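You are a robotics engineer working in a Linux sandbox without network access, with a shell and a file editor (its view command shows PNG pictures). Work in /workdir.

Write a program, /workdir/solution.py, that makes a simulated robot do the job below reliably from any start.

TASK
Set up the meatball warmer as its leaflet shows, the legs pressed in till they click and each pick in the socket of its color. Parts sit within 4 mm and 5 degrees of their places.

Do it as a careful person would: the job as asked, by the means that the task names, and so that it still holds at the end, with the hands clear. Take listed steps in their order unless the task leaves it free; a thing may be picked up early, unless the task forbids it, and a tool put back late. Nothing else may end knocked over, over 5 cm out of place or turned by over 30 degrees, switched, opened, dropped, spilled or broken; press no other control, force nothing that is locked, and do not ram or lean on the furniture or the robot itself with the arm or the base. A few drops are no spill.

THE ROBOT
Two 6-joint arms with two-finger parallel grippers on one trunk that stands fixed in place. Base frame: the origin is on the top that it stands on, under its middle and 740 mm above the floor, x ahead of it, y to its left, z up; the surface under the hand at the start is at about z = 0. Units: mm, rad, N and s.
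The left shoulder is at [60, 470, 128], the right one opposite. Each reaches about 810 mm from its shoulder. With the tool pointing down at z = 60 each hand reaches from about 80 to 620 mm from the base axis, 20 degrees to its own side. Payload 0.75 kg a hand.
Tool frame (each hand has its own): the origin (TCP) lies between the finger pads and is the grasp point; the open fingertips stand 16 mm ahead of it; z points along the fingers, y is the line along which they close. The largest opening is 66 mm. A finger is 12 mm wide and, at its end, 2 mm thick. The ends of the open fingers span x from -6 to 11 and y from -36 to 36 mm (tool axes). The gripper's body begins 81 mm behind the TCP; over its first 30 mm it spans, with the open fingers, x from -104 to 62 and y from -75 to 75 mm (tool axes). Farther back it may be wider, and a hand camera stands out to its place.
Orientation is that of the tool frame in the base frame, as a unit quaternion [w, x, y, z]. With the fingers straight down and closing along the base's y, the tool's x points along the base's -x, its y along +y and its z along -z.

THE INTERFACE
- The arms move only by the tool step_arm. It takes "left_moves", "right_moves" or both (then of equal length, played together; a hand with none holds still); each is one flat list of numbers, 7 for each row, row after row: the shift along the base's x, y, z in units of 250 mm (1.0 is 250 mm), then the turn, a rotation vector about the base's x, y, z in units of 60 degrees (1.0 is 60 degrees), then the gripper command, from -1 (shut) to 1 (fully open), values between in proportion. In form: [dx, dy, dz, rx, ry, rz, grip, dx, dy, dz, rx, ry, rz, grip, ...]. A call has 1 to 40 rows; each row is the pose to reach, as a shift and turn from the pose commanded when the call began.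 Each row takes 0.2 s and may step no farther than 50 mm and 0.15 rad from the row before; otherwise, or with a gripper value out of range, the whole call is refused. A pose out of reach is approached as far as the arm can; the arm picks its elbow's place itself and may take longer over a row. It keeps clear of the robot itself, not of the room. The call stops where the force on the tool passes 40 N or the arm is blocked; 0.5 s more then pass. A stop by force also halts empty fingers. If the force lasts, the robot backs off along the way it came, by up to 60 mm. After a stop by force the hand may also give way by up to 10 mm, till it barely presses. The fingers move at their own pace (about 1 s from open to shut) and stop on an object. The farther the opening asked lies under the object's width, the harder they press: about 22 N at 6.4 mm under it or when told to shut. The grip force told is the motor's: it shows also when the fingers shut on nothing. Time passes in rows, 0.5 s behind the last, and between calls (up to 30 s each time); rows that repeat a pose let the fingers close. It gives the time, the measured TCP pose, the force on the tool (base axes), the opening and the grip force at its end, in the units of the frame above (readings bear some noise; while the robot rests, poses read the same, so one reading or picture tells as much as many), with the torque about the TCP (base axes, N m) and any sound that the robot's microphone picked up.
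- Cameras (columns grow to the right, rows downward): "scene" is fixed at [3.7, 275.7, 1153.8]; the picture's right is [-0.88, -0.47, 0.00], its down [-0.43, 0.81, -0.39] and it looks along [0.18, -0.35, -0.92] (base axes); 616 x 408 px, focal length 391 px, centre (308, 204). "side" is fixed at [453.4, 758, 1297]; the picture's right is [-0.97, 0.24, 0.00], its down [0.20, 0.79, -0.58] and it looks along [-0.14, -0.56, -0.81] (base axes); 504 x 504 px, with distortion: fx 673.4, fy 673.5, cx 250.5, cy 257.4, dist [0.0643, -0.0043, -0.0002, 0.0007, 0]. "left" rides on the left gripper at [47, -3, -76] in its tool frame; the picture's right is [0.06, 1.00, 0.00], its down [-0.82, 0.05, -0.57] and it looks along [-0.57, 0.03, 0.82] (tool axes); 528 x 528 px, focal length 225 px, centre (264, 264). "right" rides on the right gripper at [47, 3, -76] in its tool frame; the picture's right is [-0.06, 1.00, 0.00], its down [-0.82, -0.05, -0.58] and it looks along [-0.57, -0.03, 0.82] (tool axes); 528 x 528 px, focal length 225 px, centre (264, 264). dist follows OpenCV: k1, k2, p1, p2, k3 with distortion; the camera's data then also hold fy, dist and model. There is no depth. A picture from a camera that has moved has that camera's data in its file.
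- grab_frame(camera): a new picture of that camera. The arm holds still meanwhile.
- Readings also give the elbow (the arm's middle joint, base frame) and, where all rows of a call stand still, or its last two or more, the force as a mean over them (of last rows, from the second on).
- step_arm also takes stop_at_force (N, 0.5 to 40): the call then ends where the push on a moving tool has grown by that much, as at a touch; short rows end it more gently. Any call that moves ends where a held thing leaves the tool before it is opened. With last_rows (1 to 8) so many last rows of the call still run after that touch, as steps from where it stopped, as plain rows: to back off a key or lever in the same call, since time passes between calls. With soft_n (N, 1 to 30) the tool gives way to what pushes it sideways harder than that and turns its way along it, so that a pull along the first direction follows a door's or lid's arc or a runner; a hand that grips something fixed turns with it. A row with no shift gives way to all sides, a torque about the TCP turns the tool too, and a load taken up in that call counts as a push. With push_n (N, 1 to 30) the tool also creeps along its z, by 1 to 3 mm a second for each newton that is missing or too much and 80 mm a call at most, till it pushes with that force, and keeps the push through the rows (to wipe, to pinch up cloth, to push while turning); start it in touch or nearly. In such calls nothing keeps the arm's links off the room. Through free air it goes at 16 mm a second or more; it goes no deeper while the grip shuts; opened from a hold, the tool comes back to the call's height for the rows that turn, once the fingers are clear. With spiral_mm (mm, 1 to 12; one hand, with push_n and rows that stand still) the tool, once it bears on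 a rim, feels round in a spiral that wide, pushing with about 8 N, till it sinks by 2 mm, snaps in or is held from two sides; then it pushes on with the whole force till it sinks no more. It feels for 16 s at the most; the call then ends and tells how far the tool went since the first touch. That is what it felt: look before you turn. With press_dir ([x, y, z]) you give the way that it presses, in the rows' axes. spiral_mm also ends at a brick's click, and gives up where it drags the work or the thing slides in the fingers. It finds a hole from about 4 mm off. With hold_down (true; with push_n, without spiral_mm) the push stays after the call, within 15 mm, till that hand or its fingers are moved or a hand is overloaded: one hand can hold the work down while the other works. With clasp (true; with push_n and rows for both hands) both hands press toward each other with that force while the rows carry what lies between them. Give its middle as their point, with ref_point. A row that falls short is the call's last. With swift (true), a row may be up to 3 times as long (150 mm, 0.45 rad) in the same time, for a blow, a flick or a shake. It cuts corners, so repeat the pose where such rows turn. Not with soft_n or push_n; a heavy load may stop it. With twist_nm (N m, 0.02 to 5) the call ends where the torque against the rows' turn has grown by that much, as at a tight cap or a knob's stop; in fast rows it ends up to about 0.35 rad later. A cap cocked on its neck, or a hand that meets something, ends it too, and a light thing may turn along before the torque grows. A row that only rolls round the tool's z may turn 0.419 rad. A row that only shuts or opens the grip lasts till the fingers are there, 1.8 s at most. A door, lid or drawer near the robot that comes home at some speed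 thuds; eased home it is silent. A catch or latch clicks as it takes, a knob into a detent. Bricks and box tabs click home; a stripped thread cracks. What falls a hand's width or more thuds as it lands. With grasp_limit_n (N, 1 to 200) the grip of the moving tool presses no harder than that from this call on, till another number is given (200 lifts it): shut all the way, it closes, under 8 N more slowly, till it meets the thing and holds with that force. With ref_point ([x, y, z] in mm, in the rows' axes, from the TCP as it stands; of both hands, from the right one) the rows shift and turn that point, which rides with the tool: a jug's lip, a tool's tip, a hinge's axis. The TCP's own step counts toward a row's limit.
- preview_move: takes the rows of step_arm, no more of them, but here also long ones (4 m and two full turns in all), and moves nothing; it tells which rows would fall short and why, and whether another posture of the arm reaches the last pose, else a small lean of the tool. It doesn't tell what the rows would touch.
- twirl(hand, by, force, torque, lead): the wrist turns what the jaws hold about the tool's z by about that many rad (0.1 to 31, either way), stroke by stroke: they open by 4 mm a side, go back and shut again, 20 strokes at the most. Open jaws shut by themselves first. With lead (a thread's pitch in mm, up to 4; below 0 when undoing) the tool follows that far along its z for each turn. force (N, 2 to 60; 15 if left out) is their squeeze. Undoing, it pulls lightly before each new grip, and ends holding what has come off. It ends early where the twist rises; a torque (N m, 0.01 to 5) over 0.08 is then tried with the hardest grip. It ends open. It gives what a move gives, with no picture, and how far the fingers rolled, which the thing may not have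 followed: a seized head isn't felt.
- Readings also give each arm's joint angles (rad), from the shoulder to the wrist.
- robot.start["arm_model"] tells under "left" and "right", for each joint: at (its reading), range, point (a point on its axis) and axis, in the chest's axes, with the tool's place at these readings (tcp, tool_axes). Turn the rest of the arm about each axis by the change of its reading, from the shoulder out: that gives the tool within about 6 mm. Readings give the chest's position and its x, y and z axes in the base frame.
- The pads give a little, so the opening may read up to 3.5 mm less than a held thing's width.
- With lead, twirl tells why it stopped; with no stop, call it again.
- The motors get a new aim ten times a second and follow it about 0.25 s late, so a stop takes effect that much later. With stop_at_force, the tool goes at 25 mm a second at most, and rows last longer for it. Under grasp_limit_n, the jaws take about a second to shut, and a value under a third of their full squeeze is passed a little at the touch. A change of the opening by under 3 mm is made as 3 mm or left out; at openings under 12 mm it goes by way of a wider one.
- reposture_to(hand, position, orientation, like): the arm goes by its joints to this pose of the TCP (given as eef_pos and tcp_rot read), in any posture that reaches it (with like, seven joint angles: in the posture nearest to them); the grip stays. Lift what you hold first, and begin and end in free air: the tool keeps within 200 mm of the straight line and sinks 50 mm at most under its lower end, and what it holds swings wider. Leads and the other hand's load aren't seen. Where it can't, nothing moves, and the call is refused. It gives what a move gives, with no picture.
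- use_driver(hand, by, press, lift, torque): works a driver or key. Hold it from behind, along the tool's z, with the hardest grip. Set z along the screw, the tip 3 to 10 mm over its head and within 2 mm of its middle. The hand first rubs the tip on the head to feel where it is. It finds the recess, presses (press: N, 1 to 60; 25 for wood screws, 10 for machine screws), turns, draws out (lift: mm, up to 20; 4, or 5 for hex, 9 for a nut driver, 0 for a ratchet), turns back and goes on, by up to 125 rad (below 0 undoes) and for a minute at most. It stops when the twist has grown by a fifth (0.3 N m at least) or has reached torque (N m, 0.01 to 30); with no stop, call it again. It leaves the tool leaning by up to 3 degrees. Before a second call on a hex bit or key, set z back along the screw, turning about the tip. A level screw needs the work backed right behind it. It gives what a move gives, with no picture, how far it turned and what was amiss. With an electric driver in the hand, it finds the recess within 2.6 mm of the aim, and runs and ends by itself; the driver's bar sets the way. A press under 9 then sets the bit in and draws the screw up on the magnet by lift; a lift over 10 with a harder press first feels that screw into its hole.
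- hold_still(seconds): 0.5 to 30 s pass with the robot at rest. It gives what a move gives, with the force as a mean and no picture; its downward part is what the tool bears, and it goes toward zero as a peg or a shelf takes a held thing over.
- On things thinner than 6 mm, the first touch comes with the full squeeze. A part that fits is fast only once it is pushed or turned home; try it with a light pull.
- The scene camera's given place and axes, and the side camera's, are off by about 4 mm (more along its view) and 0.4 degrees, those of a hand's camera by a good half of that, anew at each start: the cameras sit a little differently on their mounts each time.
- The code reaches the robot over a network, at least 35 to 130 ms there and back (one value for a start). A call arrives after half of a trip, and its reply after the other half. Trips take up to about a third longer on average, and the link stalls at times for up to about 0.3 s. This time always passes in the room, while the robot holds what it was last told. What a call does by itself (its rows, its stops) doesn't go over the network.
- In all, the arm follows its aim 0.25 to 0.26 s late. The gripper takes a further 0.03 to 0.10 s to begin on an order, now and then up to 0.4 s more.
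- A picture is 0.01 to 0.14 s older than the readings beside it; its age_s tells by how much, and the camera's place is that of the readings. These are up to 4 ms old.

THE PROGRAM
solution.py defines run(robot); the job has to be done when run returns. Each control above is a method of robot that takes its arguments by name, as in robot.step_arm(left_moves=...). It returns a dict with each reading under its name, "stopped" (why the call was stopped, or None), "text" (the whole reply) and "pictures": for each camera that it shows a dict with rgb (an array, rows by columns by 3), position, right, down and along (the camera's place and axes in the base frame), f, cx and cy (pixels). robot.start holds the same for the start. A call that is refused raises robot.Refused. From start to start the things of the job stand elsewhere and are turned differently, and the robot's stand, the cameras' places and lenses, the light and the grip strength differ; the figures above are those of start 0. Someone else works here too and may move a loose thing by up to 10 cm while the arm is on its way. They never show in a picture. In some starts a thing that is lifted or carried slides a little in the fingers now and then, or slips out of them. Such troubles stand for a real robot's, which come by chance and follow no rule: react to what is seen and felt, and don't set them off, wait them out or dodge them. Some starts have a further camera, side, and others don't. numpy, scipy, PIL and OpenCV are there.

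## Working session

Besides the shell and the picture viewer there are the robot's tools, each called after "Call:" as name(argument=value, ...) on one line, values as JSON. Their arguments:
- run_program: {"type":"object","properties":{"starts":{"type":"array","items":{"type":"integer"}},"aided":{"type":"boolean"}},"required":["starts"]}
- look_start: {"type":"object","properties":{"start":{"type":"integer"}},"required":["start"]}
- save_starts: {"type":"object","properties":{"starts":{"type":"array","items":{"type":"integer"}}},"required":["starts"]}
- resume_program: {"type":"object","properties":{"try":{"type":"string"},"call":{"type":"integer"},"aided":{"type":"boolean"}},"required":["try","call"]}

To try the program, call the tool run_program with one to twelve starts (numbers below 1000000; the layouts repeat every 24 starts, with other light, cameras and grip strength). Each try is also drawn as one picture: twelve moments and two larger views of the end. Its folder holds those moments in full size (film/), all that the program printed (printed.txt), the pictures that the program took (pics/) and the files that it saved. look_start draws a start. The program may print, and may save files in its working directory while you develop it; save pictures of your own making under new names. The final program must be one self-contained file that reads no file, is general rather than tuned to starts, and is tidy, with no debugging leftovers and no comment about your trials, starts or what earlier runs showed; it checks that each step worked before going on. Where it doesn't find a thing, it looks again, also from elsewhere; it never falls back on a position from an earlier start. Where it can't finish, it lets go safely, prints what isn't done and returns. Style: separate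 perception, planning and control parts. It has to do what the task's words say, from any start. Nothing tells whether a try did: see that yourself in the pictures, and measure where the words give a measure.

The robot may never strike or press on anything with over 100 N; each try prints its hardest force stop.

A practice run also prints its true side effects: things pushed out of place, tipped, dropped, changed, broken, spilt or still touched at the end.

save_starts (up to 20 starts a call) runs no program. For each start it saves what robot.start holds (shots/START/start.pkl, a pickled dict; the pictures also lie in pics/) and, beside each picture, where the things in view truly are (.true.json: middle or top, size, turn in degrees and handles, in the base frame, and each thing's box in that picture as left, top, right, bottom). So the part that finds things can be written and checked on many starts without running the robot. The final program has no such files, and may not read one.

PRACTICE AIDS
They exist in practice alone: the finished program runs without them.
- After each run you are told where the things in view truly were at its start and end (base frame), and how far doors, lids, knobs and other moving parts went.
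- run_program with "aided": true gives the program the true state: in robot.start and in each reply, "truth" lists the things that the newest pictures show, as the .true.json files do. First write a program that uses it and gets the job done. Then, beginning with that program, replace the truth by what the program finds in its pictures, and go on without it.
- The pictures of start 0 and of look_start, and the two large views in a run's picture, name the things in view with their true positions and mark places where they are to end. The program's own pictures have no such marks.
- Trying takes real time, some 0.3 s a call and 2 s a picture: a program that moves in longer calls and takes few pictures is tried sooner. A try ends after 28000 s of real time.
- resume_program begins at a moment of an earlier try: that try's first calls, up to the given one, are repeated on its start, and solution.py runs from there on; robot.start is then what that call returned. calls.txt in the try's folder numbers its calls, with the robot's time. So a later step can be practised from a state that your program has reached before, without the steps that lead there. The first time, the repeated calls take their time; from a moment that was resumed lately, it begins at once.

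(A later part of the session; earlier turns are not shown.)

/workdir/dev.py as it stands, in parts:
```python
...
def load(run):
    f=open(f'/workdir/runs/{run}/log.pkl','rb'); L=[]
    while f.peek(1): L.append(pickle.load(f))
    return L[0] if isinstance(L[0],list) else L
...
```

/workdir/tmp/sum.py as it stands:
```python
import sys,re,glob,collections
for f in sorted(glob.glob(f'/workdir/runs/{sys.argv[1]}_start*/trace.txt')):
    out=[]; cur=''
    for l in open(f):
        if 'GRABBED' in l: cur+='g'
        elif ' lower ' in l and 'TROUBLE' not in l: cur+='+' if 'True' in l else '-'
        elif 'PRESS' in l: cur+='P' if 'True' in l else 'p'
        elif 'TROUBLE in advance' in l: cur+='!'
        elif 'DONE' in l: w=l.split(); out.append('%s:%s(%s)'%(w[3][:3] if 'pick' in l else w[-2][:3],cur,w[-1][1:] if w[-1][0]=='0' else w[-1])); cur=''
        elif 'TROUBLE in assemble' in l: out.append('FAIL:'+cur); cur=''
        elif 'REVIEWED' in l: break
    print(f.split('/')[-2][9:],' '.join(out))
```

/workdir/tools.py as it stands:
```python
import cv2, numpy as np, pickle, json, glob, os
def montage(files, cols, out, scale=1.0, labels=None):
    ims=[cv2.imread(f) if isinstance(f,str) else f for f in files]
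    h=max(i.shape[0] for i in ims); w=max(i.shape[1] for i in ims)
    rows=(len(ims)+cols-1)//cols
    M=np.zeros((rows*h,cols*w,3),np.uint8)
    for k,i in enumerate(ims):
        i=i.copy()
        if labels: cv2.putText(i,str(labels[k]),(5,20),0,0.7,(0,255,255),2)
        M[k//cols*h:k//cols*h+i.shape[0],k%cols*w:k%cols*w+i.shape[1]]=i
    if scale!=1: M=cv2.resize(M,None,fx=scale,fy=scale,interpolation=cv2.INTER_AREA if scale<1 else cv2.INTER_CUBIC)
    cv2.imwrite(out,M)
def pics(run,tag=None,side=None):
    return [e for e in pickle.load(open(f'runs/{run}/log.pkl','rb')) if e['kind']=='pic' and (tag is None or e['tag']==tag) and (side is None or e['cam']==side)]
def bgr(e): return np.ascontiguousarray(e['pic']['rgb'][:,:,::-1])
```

Call:
run_program(starts=[126,129,134,141,142,127,123,143], aided=true)

```text
start 126: the program ran to its end; ended at 1396 s after 987 calls; force stops 0; side effects: none; picture: runs/016_start126/film.png
truly, at the start (base frame, mm): candle cup middle [128.0, -359.0, 7.0], turned 95.0 degrees; tea light middle [384.0, -440.0, 21.0], turned 90.0 degrees; candle cup middle [309.0, -440.0, 17.0], turned 90.0 degrees; tea light middle [481.0, -435.0, 21.0], turned -142.0 degrees; pot ring middle [229.0, 375.0, 15.0], turned 164.0 degrees; small pot middle [418.0, 306.0, 45.0], turned -88.0 degrees; pot lid middle [301.0, 203.0, 31.0], turned 92.0 degrees; green pick middle [274.0, -323.0, 16.0], turned -101.0 degrees; white pick middle [314.0, -323.0, 16.0], turned -101.0 degrees; red pick middle [354.0, -323.0, 16.0], turned -101.0 degrees; orange pick middle [394.0, -323.0, 16.0], turned -101.0 degrees; blue pick middle [434.0, -323.0, 16.0], turned -101.0 degrees; yellow pick middle [474.0, -323.0, 16.0], turned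 -101.0 degrees; leg middle [219.0, -255.0, 46.0], turned 90.0 degrees; leg middle [219.0, -310.0, 46.0], turned 90.0 degrees; leg middle [219.0, -365.0, 46.0], turned 90.0 degrees
truly, at the end (base frame, mm): candle cup middle [342.0, -76.0, 28.0], turned 114.0 degrees; tea light middle [341.0, -77.0, 36.0], turned 140.0 degrees; candle cup middle [342.0, -22.0, 28.0], turned -178.0 degrees; tea light middle [341.0, -22.0, 36.0], turned -93.0 degrees; pot ring middle [329.0, -57.0, 90.0], turned 150.0 degrees; small pot middle [334.0, -51.0, 122.0], turned -180.0 degrees; pot lid middle [334.0, -51.0, 170.0], turned 139.0 degrees; green pick middle [391.0, 67.0, 83.0], turned 91.0 degrees; white pick middle [387.0, -163.0, 83.0], turned -90.0 degrees; red pick middle [280.0, 67.0, 83.0], turned 90.0 degrees; orange pick middle [335.0, -168.0, 83.0], turned -90.0 degrees; blue pick middle [278.0, -167.0, 83.0], turned -90.0 degrees; yellow pick middle [336.0, 67.0, 83.0], turned 90.0 degrees; leg middle [301.0, 7.0, 58.0], turned 138.0 degrees; leg middle [400.0, -50.0, 58.0], turned 90.0 degrees; leg middle [301.0, -107.0, 58.0], turned 121.0 degrees
The warmer is set up.

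start 129: the program ran to its end; ended at 1479 s after 997 calls; force stops 0; side effects: none; picture: runs/016_start129/film.png
truly, at the start (base frame, mm): candle cup middle [213.0, -486.0, 15.0], turned -163.0 degrees; tea light middle [384.0, -440.0, 21.0], turned 90.0 degrees; candle cup middle [309.0, -440.0, 17.0], turned 90.0 degrees; tea light middle [456.0, -440.0, 21.0], turned 90.0 degrees; pot ring middle [252.0, 383.0, 14.0], turned -80.0 degrees; small pot middle [434.0, 280.0, 45.0], turned -90.0 degrees; pot lid middle [314.0, 180.0, 31.0], turned 90.0 degrees; green pick middle [274.0, -322.0, 16.0], turned -103.0 degrees; white pick middle [314.0, -322.0, 16.0], turned -103.0 degrees; red pick middle [354.0, -322.0, 16.0], turned -103.0 degrees; orange pick middle [394.0, -322.0, 16.0], turned -103.0 degrees; blue pick middle [434.0, -322.0, 16.0], turned -103.0 degrees; yellow pick middle [474.0, -322.0, 16.0], turned -103.0 degrees; leg middle [219.0, -255.0, 46.0], turned 90.0 degrees; leg middle [219.0, -310.0, 46.0], turned 90.0 degrees; leg middle [219.0, -365.0, 46.0], turned 90.0 degrees
truly, at the end (base frame, mm): candle cup middle [343.0, -22.0, 28.0], turned 73.0 degrees; tea light middle [343.0, -76.0, 36.0], turned 162.0 degrees; candle cup middle [343.0, -76.0, 28.0], turned 150.0 degrees; tea light middle [343.0, -22.0, 36.0], turned 140.0 degrees; pot ring middle [330.0, -57.0, 90.0], turned 150.0 degrees; small pot middle [334.0, -50.0, 122.0], turned -180.0 degrees; pot lid middle [335.0, -50.0, 170.0], turned 150.0 degrees; green pick middle [390.0, 67.0, 83.0], turned 93.0 degrees; white pick middle [390.0, -162.0, 83.0], turned -90.0 degrees; red pick middle [280.0, 64.0, 84.0], turned 93.0 degrees; orange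 pick middle [335.0, -165.0, 84.0], turned -91.0 degrees; blue pick middle [277.0, -166.0, 83.0], turned -93.0 degrees; yellow pick middle [335.0, 63.0, 83.0], turned 95.0 degrees; leg middle [301.0, 7.0, 58.0], turned 135.0 degrees; leg middle [400.0, -50.0, 58.0], turned 80.0 degrees; leg middle [301.0, -107.0, 58.0], turned 118.0 degrees
The warmer is set up.

start 134: the program ran to its end; ended at 1517 s after 1058 calls; force stops 0; side effects: none; picture: runs/016_start134/film.png
truly, at the start (base frame, mm): candle cup middle [188.0, -524.0, 17.0], turned -151.0 degrees; tea light middle [373.0, -523.0, 21.0], turned -95.0 degrees; candle cup middle [302.0, -532.0, 16.0], turned 91.0 degrees; tea light middle [430.0, -527.0, 21.0], turned 171.0 degrees; pot ring middle [209.0, 287.0, 15.0], turned 15.0 degrees; small pot middle [393.0, 276.0, 45.0], turned -76.0 degrees; pot lid middle [301.0, 150.0, 31.0], turned 104.0 degrees; green pick middle [268.0, -370.0, 16.0], turned -105.0 degrees; white pick middle [308.0, -370.0, 16.0], turned -105.0 degrees; red pick middle [348.0, -371.0, 16.0], turned -105.0 degrees; orange pick middle [388.0, -372.0, 16.0], turned -105.0 degrees; blue pick middle [428.0, -373.0, 16.0], turned -105.0 degrees; yellow pick middle [468.0, -374.0, 16.0], turned -105.0 degrees; leg middle [214.0, -301.0, 46.0], turned 89.0 degrees; leg middle [213.0, -356.0, 46.0], turned 89.0 degrees; leg middle [212.0, -411.0, 46.0], turned 89.0 degrees
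truly, at the end (base frame, mm): candle cup middle [341.0, -127.0, 28.0], turned -48.0 degrees; tea light middle [344.0, -73.0, 36.0], turned -34.0 degrees; candle cup middle [343.0, -73.0, 28.0], turned -136.0 degrees; tea light middle [341.0, -127.0, 36.0], turned -101.0 degrees; pot ring middle [330.0, -94.0, 90.0], turned 30.0 degrees; small pot middle [334.0, -102.0, 122.0], turned 179.0 degrees; pot lid middle [335.0, -102.0, 170.0], turned 149.0 degrees; green pick middle [388.0, 15.0, 84.0], turned 89.0 degrees; white pick middle [391.0, -213.0, 83.0], turned -91.0 degrees; red pick middle [279.0, 16.0, 84.0], turned 90.0 degrees; orange pick middle [332.0, -214.0, 83.0], turned -90.0 degrees; blue pick middle [280.0, -217.0, 83.0], turned -90.0 degrees; yellow pick middle [336.0, 14.0, 84.0], turned 91.0 degrees; leg middle [301.0, -43.0, 58.0], turned 90.0 degrees; leg middle [301.0, -157.0, 58.0], turned 101.0 degrees; leg middle [400.0, -100.0, 58.0], turned -4.0 degrees
Trying again, as the candle cup has been moved.
The warmer is set up.

start 141: the program ran to its end; ended at 1395 s after 943 calls; force stops 0; side effects: none; picture: runs/016_start141/film.png
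truly, at the start (base frame, mm): candle cup middle [171.0, -232.0, 13.0], turned 2.0 degrees; tea light middle [375.0, -474.0, 21.0], turned -169.0 degrees; candle cup middle [309.0, -485.0, 15.0], turned -77.0 degrees; tea light middle [487.0, -447.0, 21.0], turned 64.0 degrees; pot ring middle [158.0, 307.0, 13.0], turned 0.0 degrees; small pot middle [387.0, 366.0, 45.0], turned -35.0 degrees; pot lid middle [300.0, 183.0, 31.0], turned 89.0 degrees; green pick middle [274.0, -322.0, 16.0], turned -104.0 degrees; white pick middle [314.0, -322.0, 16.0], turned -104.0 degrees; red pick middle [354.0, -322.0, 16.0], turned -104.0 degrees; orange pick middle [394.0, -322.0, 16.0], turned -104.0 degrees; blue pick middle [434.0, -322.0, 16.0], turned -104.0 degrees; yellow pick middle [474.0, -322.0, 16.0], turned -104.0 degrees; leg middle [219.0, -255.0, 46.0], turned 90.0 degrees; leg middle [219.0, -310.0, 46.0], turned 90.0 degrees; leg middle [219.0, -365.0, 46.0], turned 90.0 degrees
truly, at the end (base frame, mm): candle cup middle [341.0, -77.0, 28.0], turned 91.0 degrees; tea light middle [341.0, -78.0, 36.0], turned -88.0 degrees; candle cup middle [342.0, -24.0, 28.0], turned 68.0 degrees; tea light middle [343.0, -23.0, 36.0], turned 127.0 degrees; pot ring middle [330.0, -57.0, 90.0], turned 150.0 degrees; small pot middle [335.0, -49.0, 122.0], turned 0.0 degrees; pot lid middle [336.0, -50.0, 170.0], turned 166.0 degrees; green pick middle [390.0, 65.0, 84.0], turned 89.0 degrees; white pick middle [388.0, -163.0, 84.0], turned -90.0 degrees; red pick middle [278.0, 67.0, 84.0], turned 89.0 degrees; orange pick middle [335.0, -167.0, 83.0], turned -90.0 degrees; blue pick middle [279.0, -166.0, 84.0], turned -90.0 degrees; yellow pick middle [335.0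, 67.0, 84.0], turned 90.0 degrees; leg middle [400.0, -50.0, 58.0], turned 79.0 degrees; leg middle [301.0, 7.0, 58.0], turned 136.0 degrees; leg middle [301.0, -107.0, 58.0], turned 125.0 degrees
The warmer is set up.

start 142: the program ran to its end; ended at 1437 s after 956 calls; force stops 0; side effects: none; picture: runs/016_start142/film.png
truly, at the start (base frame, mm): candle cup middle [138.0, -311.0, 7.0], turned 106.0 degrees; tea light middle [384.0, -451.0, 21.0], turned 93.0 degrees; candle cup middle [309.0, -440.0, 17.0], turned 90.0 degrees; tea light middle [476.0, -441.0, 21.0], turned -55.0 degrees; pot ring middle [135.0, 203.0, 11.0], turned -88.0 degrees; small pot middle [319.0, 388.0, 43.0], turned -17.0 degrees; pot lid middle [304.0, 178.0, 31.0], turned 89.0 degrees; green pick middle [274.0, -322.0, 16.0], turned -101.0 degrees; white pick middle [314.0, -322.0, 16.0], turned -101.0 degrees; red pick middle [354.0, -322.0, 16.0], turned -101.0 degrees; orange pick middle [394.0, -322.0, 16.0], turned -101.0 degrees; blue pick middle [434.0, -322.0, 16.0], turned -101.0 degrees; yellow pick middle [474.0, -322.0, 16.0], turned -101.0 degrees; leg middle [219.0, -255.0, 46.0], turned 90.0 degrees; leg middle [219.0, -310.0, 46.0], turned 90.0 degrees; leg middle [219.0, -365.0, 46.0], turned 90.0 degrees
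truly, at the end (base frame, mm): candle cup middle [342.0, -22.0, 28.0], turned -164.0 degrees; tea light middle [343.0, -22.0, 36.0], turned 153.0 degrees; candle cup middle [342.0, -76.0, 28.0], turned 138.0 degrees; tea light middle [343.0, -75.0, 36.0], turned -5.0 degrees; pot ring middle [331.0, -43.0, 90.0], turned 30.0 degrees; small pot middle [334.0, -49.0, 122.0], turned 0.0 degrees; pot lid middle [334.0, -49.0, 170.0], turned 147.0 degrees; green pick middle [390.0, 67.0, 84.0], turned 92.0 degrees; white pick middle [387.0, -167.0, 83.0], turned -90.0 degrees; red pick middle [279.0, 64.0, 84.0], turned 89.0 degrees; orange pick middle [335.0, -166.0, 84.0], turned -90.0 degrees; blue pick middle [280.0, -168.0, 83.0], turned -90.0 degrees; yellow pick middle [336.0, 64.0, 83.0], turned 89.0 degrees; leg middle [301.0, 7.0, 58.0], turned 131.0 degrees; leg middle [301.0, -107.0, 58.0], turned 95.0 degrees; leg middle [400.0, -50.0, 58.0], turned 97.0 degrees
The warmer is set up.

start 127: the program ran to its end; ended at 1465 s after 958 calls; force stops 0; side effects: none; picture: runs/016_start127/film.png
truly, at the start (base frame, mm): candle cup middle [129.0, -340.0, 7.0], turned 2.0 degrees; tea light middle [394.0, -487.0, 18.0], turned -170.0 degrees; candle cup middle [321.0, -478.0, 17.0], turned 100.0 degrees; tea light middle [487.0, -454.0, 21.0], turned 128.0 degrees; pot ring middle [233.0, 364.0, 15.0], turned -172.0 degrees; small pot middle [415.0, 280.0, 45.0], turned -89.0 degrees; pot lid middle [296.0, 179.0, 31.0], turned 91.0 degrees; green pick middle [274.0, -322.0, 16.0], turned -100.0 degrees; white pick middle [314.0, -322.0, 16.0], turned -100.0 degrees; red pick middle [354.0, -322.0, 16.0], turned -100.0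 degrees; orange pick middle [394.0, -322.0, 16.0], turned -100.0 degrees; blue pick middle [434.0, -322.0, 16.0], turned -100.0 degrees; yellow pick middle [474.0, -322.0, 16.0], turned -100.0 degrees; leg middle [219.0, -255.0, 46.0], turned 90.0 degrees; leg middle [219.0, -310.0, 46.0], turned 90.0 degrees; leg middle [219.0, -365.0, 46.0], turned 90.0 degrees
truly, at the end (base frame, mm): candle cup middle [343.0, -23.0, 28.0], turned 92.0 degrees; tea light middle [341.0, -77.0, 36.0], turned -60.0 degrees; candle cup middle [341.0, -77.0, 28.0], turned 159.0 degrees; tea light middle [344.0, -23.0, 36.0], turned -167.0 degrees; pot ring middle [342.0, -49.0, 90.0], turned -90.0 degrees; small pot middle [334.0, -50.0, 122.0], turned 180.0 degrees; pot lid middle [335.0, -50.0, 170.0], turned 165.0 degrees; green pick middle [388.0, 66.0, 84.0], turned 89.0 degrees; white pick middle [388.0, -163.0, 83.0], turned -88.0 degrees; red pick middle [281.0, 64.0, 84.0], turned 90.0 degrees; orange pick middle [336.0, -167.0, 83.0], turned -90.0 degrees; blue pick middle [280.0, -164.0, 84.0], turned -91.0 degrees; yellow pick middle [335.0, 68.0, 83.0], turned 90.0 degrees; leg middle [301.0, -107.0, 58.0], turned 94.0 degrees; leg middle [301.0, 7.0, 58.0], turned 136.0 degrees; leg middle [400.0, -50.0, 58.0], turned 101.0 degrees
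The warmer is set up.

start 123: the program ran to its end; ended at 1473 s after 1006 calls; force stops 0; side effects: none; picture: runs/016_start123/film.png
truly, at the start (base frame, mm): candle cup middle [150.0, -305.0, 13.0], turned -107.0 degrees; tea light middle [373.0, -434.0, 21.0], turned 93.0 degrees; candle cup middle [298.0, -438.0, 17.0], turned 93.0 degrees; tea light middle [460.0, -455.0, 21.0], turned 61.0 degrees; pot ring middle [233.0, 402.0, 12.0], turned -19.0 degrees; small pot middle [411.0, 291.0, 45.0], turned -88.0 degrees; pot lid middle [295.0, 186.0, 31.0], turned 92.0 degrees; green pick middle [257.0, -322.0, 16.0], turned -101.0 degrees; white pick middle [297.0, -320.0, 16.0], turned -101.0 degrees; red pick middle [337.0, -318.0, 16.0], turned -101.0 degrees; orange pick middle [377.0, -316.0, 16.0], turned -101.0 degrees; blue pick middle [417.0, -314.0, 16.0], turned -101.0 degrees; yellow pick middle [457.0, -312.0, 16.0], turned -101.0 degrees; leg middle [199.0, -257.0, 46.0], turned 93.0 degrees; leg middle [202.0, -312.0, 46.0], turned 93.0 degrees; leg middle [204.0, -367.0, 46.0], turned 93.0 degrees
truly, at the end (base frame, mm): candle cup middle [343.0, -77.0, 28.0], turned 138.0 degrees; tea light middle [343.0, -77.0, 36.0], turned 142.0 degrees; candle cup middle [342.0, -22.0, 28.0], turned 27.0 degrees; tea light middle [343.0, -21.0, 36.0], turned 122.0 degrees; pot ring middle [331.0, -43.0, 90.0], turned 30.0 degrees; small pot middle [335.0, -50.0, 122.0], turned -180.0 degrees; pot lid middle [335.0, -50.0, 170.0], turned 136.0 degrees; green pick middle [386.0, 65.0, 83.0], turned 90.0 degrees; white pick middle [389.0, -166.0, 84.0], turned -90.0 degrees; red pick middle [280.0, 64.0, 84.0],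 turned 90.0 degrees; orange pick middle [333.0, -167.0, 83.0], turned -90.0 degrees; blue pick middle [279.0, -166.0, 84.0], turned -89.0 degrees; yellow pick middle [335.0, 65.0, 84.0], turned 90.0 degrees; leg middle [301.0, 7.0, 58.0], turned 140.0 degrees; leg middle [400.0, -50.0, 58.0], turned 77.0 degrees; leg middle [301.0, -107.0, 58.0], turned 115.0 degrees
Trying again, as the candle cup has been moved.
The warmer is set up.

start 143: the program ran to its end; ended at 1426 s after 992 calls; force stops 0; side effects: none; picture: runs/016_start143/film.png
truly, at the start (base frame, mm): candle cup middle [249.0, -459.0, 17.0], turned 4.0 degrees; tea light middle [369.0, -460.0, 21.0], turned -112.0 degrees; candle cup middle [309.0, -440.0, 17.0], turned 90.0 degrees; tea light middle [479.0, -486.0, 18.0], turned 29.0 degrees; pot ring middle [262.0, 329.0, 15.0], turned -91.0 degrees; small pot middle [445.0, 383.0, 45.0], turned -20.0 degrees; pot lid middle [308.0, 200.0, 31.0], turned 89.0 degrees; green pick middle [274.0, -322.0, 16.0], turned -104.0 degrees; white pick middle [314.0, -322.0, 16.0], turned -104.0 degrees; red pick middle [354.0, -322.0, 16.0], turned -104.0 degrees; orange pick middle [394.0, -322.0, 16.0], turned -104.0 degrees; blue pick middle [434.0, -322.0, 16.0], turned -104.0 degrees; yellow pick middle [474.0, -322.0, 16.0], turned -104.0 degrees; leg middle [219.0, -255.0, 46.0], turned 90.0 degrees; leg middle [219.0, -310.0, 46.0], turned 90.0 degrees; leg middle [219.0, -365.0, 46.0], turned 90.0 degrees
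truly, at the end (base frame, mm): candle cup middle [341.0, -22.0, 28.0], turned 113.0 degrees; tea light middle [341.0, -76.0, 36.0], turned -53.0 degrees; candle cup middle [341.0, -76.0, 28.0], turned 148.0 degrees; tea light middle [340.0, -23.0, 36.0], turned 133.0 degrees; pot ring middle [342.0, -50.0, 90.0], turned -90.0 degrees; small pot middle [334.0, -50.0, 122.0], turned 1.0 degrees; pot lid middle [333.0, -51.0, 170.0], turned 142.0 degrees; green pick middle [390.0, 65.0, 84.0], turned 89.0 degrees; white pick middle [392.0, -164.0, 83.0], turned -93.0 degrees; red pick middle [280.0, 63.0, 83.0], turned 90.0 degrees; orange pick middle [335.0, -162.0, 83.0], turned -90.0 degrees; blue pick middle [279.0, -166.0, 84.0], turned -89.0 degrees; yellow pick middle [337.0, 66.0, 83.0], turned 89.0 degrees; leg middle [301.0, -107.0, 58.0], turned 91.0 degrees; leg middle [400.0, -50.0, 58.0], turned 90.0 degrees; leg middle [301.0, 7.0, 58.0], turned 118.0 degrees
Trying again, as the lid has been moved.
The warmer is set up.
```

```bash
cd /workdir; cp -r src src_016; python3 tmp/sum.py 016 | cut -c1-250; tail -qn1 runs/016*/trace.txt; grep -h "TROUBLE\|SEARCH\|NOT THERE" runs/016*/trace.txt | cut -c13-110 | sort | uniq -c | sort -rn | head -30; cat > tmp/fin.py <<'E'
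import sys; sys.path.insert(0,'/workdir')
from dev import *
for f in sorted(glob.glob(f'runs/{sys.argv[1]}_start*/log.pkl')):
    L=load(f.split('/')[1]); last={}
    for name,kw,r in L:
        for t in r.get('truth') or []:
            if 'pick' in t['name'] or t['name'] in('small pot','pot lid','pot ring'): last[t['name']]=t
    print(f.split('/')[1][9:],' '.join('%s:%s'%(k[:3],t.get('tilt')) for k,t in sorted(last.items())))
print(last['red pick'])
E
python3 tmp/fin.py 016; python3 tmp/fin.py 014
```

```text
123 cup:!g+(.22) cup:g+(.19) lig:g+(.35) lig:g+(.31) leg:g-+gP(.00) leg:g+gP(.00) leg:g+gP(.00) rin:g+(.22) pot:g+(.16) lid:g+(.35) gre:g+g+(.41) yel:g+g+(.18) red:g+g+(.35) whi:g+(.20) ora:g+(.43) blu:g+(.16)
126 cup:g+(.21) cup:g+(.14) lig:g+(.25) lig:g+(.15) leg:g+gP(.00) leg:g+gP(.00) leg:g+gP(.00) rin:g+(.23) pot:g+(.26) lid:g+(.12) gre:g+g+(.37) yel:g+g+(.39) red:g+g+(.37) whi:g+(.43) ora:g+(.44) blu:g+(.48)
127 cup:g+(.21) cup:g+(.27) lig:g+(.25) lig:g+(.42) leg:g+gP(.00) leg:g+gP(.00) leg:g+gP(.00) rin:g+(.19) pot:g+(.20) lid:g+(.34) gre:g+g+(.17) yel:g+g+(.43) red:g+g+(.40) whi:g+(.39) ora:g+(.54) blu:g+(.24)
129 cup:g+(.26) cup:g+(.68) lig:g+(.29) lig:g+(.21) leg:g+gP(.00) leg:g+gP(.00) leg:g+gP(.00) rin:g+(.18) pot:g+(.27) lid:g+(.38) gre:g+g+(.38) yel:g+g+(.43) red:g+g+(.21) whi:g+(.34) ora:g+(.18) blu:g+(.46)
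134 cup:!g+(.22) cup:g+(.30) lig:g+(.82) lig:g+(.40) leg:g+gP(.00) leg:g+gP(.00) leg:g+gP(.00) rin:g+(.30) pot:g+(.29) lid:g--+(.46) gre:g+g+(.16) yel:g+g+(.39) red:g+g+(.19) whi:g+(.38) ora:g+(.46) blu:g+(.42)
141 cup:g+(.24) cup:g+(.26) lig:g+(.34) lig:g+(.27) leg:g+gP(.00) leg:g+gP(.00) leg:g+gP(.00) rin:g+(.14) pot:g+(.26) lid:g+(.33) gre:g+g+(.31) yel:g+g+(.33) red:g+g+(.39) whi:g+(.31) ora:g+(.49) blu:g+(.18)
142 cup:g+(.21) cup:g+(.12) lig:g+(.21) lig:g+(.49) leg:g+gP(.00) leg:g+gP(.00) leg:g+gP(.00) rin:g+(.16) pot:g+(.35) lid:g+(.21) gre:g+g+(.32) yel:g+g+(.42) red:g+g+(.38) whi:g+(.47) ora:g+(.16) blu:g+(.52)
143 cup:g+(.18) cup:g+(.16) lig:g+(.35) lig:g+(.46) leg:g+gP(.00) leg:g+gP(.00) leg:g+gP(.00) rin:g-+(.11) pot:g+(.14) lid:!g+(.17) gre:g+g+(.28) yel:g+g+(.47) red:g+g+(.35) whi:g+(.40) ora:g+(.36) blu:g+(.14)
1006 1473.3 end; real 2513.45 cpu 190.94 ['306176']
 987 1396.2 end; real 2340.45 cpu 172.94 ['307788']
 958 1465.1 end; real 2371.89 cpu 177.03 ['303468']
 997 1478.7 end; real 2478.15 cpu 180.29 ['295460']
1058 1517.4 end; real 2552.76 cpu 197.00 ['297144']
 943 1395.5 end; real 2412.44 cpu 213.94 ['308912']
 956 1437.3 end; real 2291.33 cpu 196.22 ['305464']
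 992 1425.8 end; real 2332.65 cpu 197.54 ['306448']
      2 TROUBLE in grab the candle cup has been moved
      2 TROUBLE in advance the candle cup has been moved
      1 TROUBLE in travel the left arm finds no way
      1 TROUBLE in grab the lid has been moved
      1 TROUBLE in advance the lid has been moved
      1   SEARCH lid 2 (array([354.5, 221.4,  30.1]), array([-0.,  0.,  1.]))
      1   SEARCH candle cup 2 (array([ 261.5, -607.7,    5.8]), array([-0.,  0.,  1.]))
      1   SEARCH candle cup 2 (array([ 213.4, -410.8,   16.6]), array([ 0., -0.,  1.]))
123 blu:1 gre:3 ora:3 pot:0 pot:0 red:1 sma:0 whi:1 yel:1
126 blu:3 gre:3 ora:3 pot:0 pot:0 red:3 sma:0 whi:3 yel:4
127 blu:1 gre:1 ora:3 pot:0 pot:0 red:3 sma:0 whi:3 yel:3
129 blu:3 gre:3 ora:1 pot:0 pot:0 red:2 sma:0 whi:3 yel:3
134 blu:3 gre:0 ora:3 pot:0 pot:0 red:1 sma:0 whi:3 yel:2
141 blu:1 gre:1 ora:3 pot:0 pot:0 red:2 sma:0 whi:2 yel:2
142 blu:4 gre:2 ora:1 pot:0 pot:0 red:1 sma:0 whi:4 yel:3
143 blu:0 gre:1 ora:3 pot:0 pot:0 red:3 sma:0 whi:3 yel:3
{'name': 'red pick', 'centre': [280.0, 63.0, 83.0], 'size': [12.0, 12.0, 125.0], 'yaw': 90.0, 'tilt': 3, 'foot_top_z': [21.0, 146.0]}
101 blu:3 gre:3 ora:3 pot:0 pot:0 red:1 sma:0 whi:2 yel:3
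105 blu:90 gre:90 ora:90 pot:0 pot:9 red:90 sma:0 whi:90 yel:90
106 blu:1 gre:3 ora:3 pot:0 pot:0 red:3 sma:0 whi:3 yel:3
111 blu:3 gre:3 ora:3 pot:0 pot:0 red:3 sma:0 whi:3 yel:2
{'name': 'red pick', 'centre': [278.0, 63.0, 83.0], 'size': [12.0, 12.0, 125.0], 'yaw': 91.0, 'tilt': 3, 'foot_top_z': [21.0, 146.0]}
```

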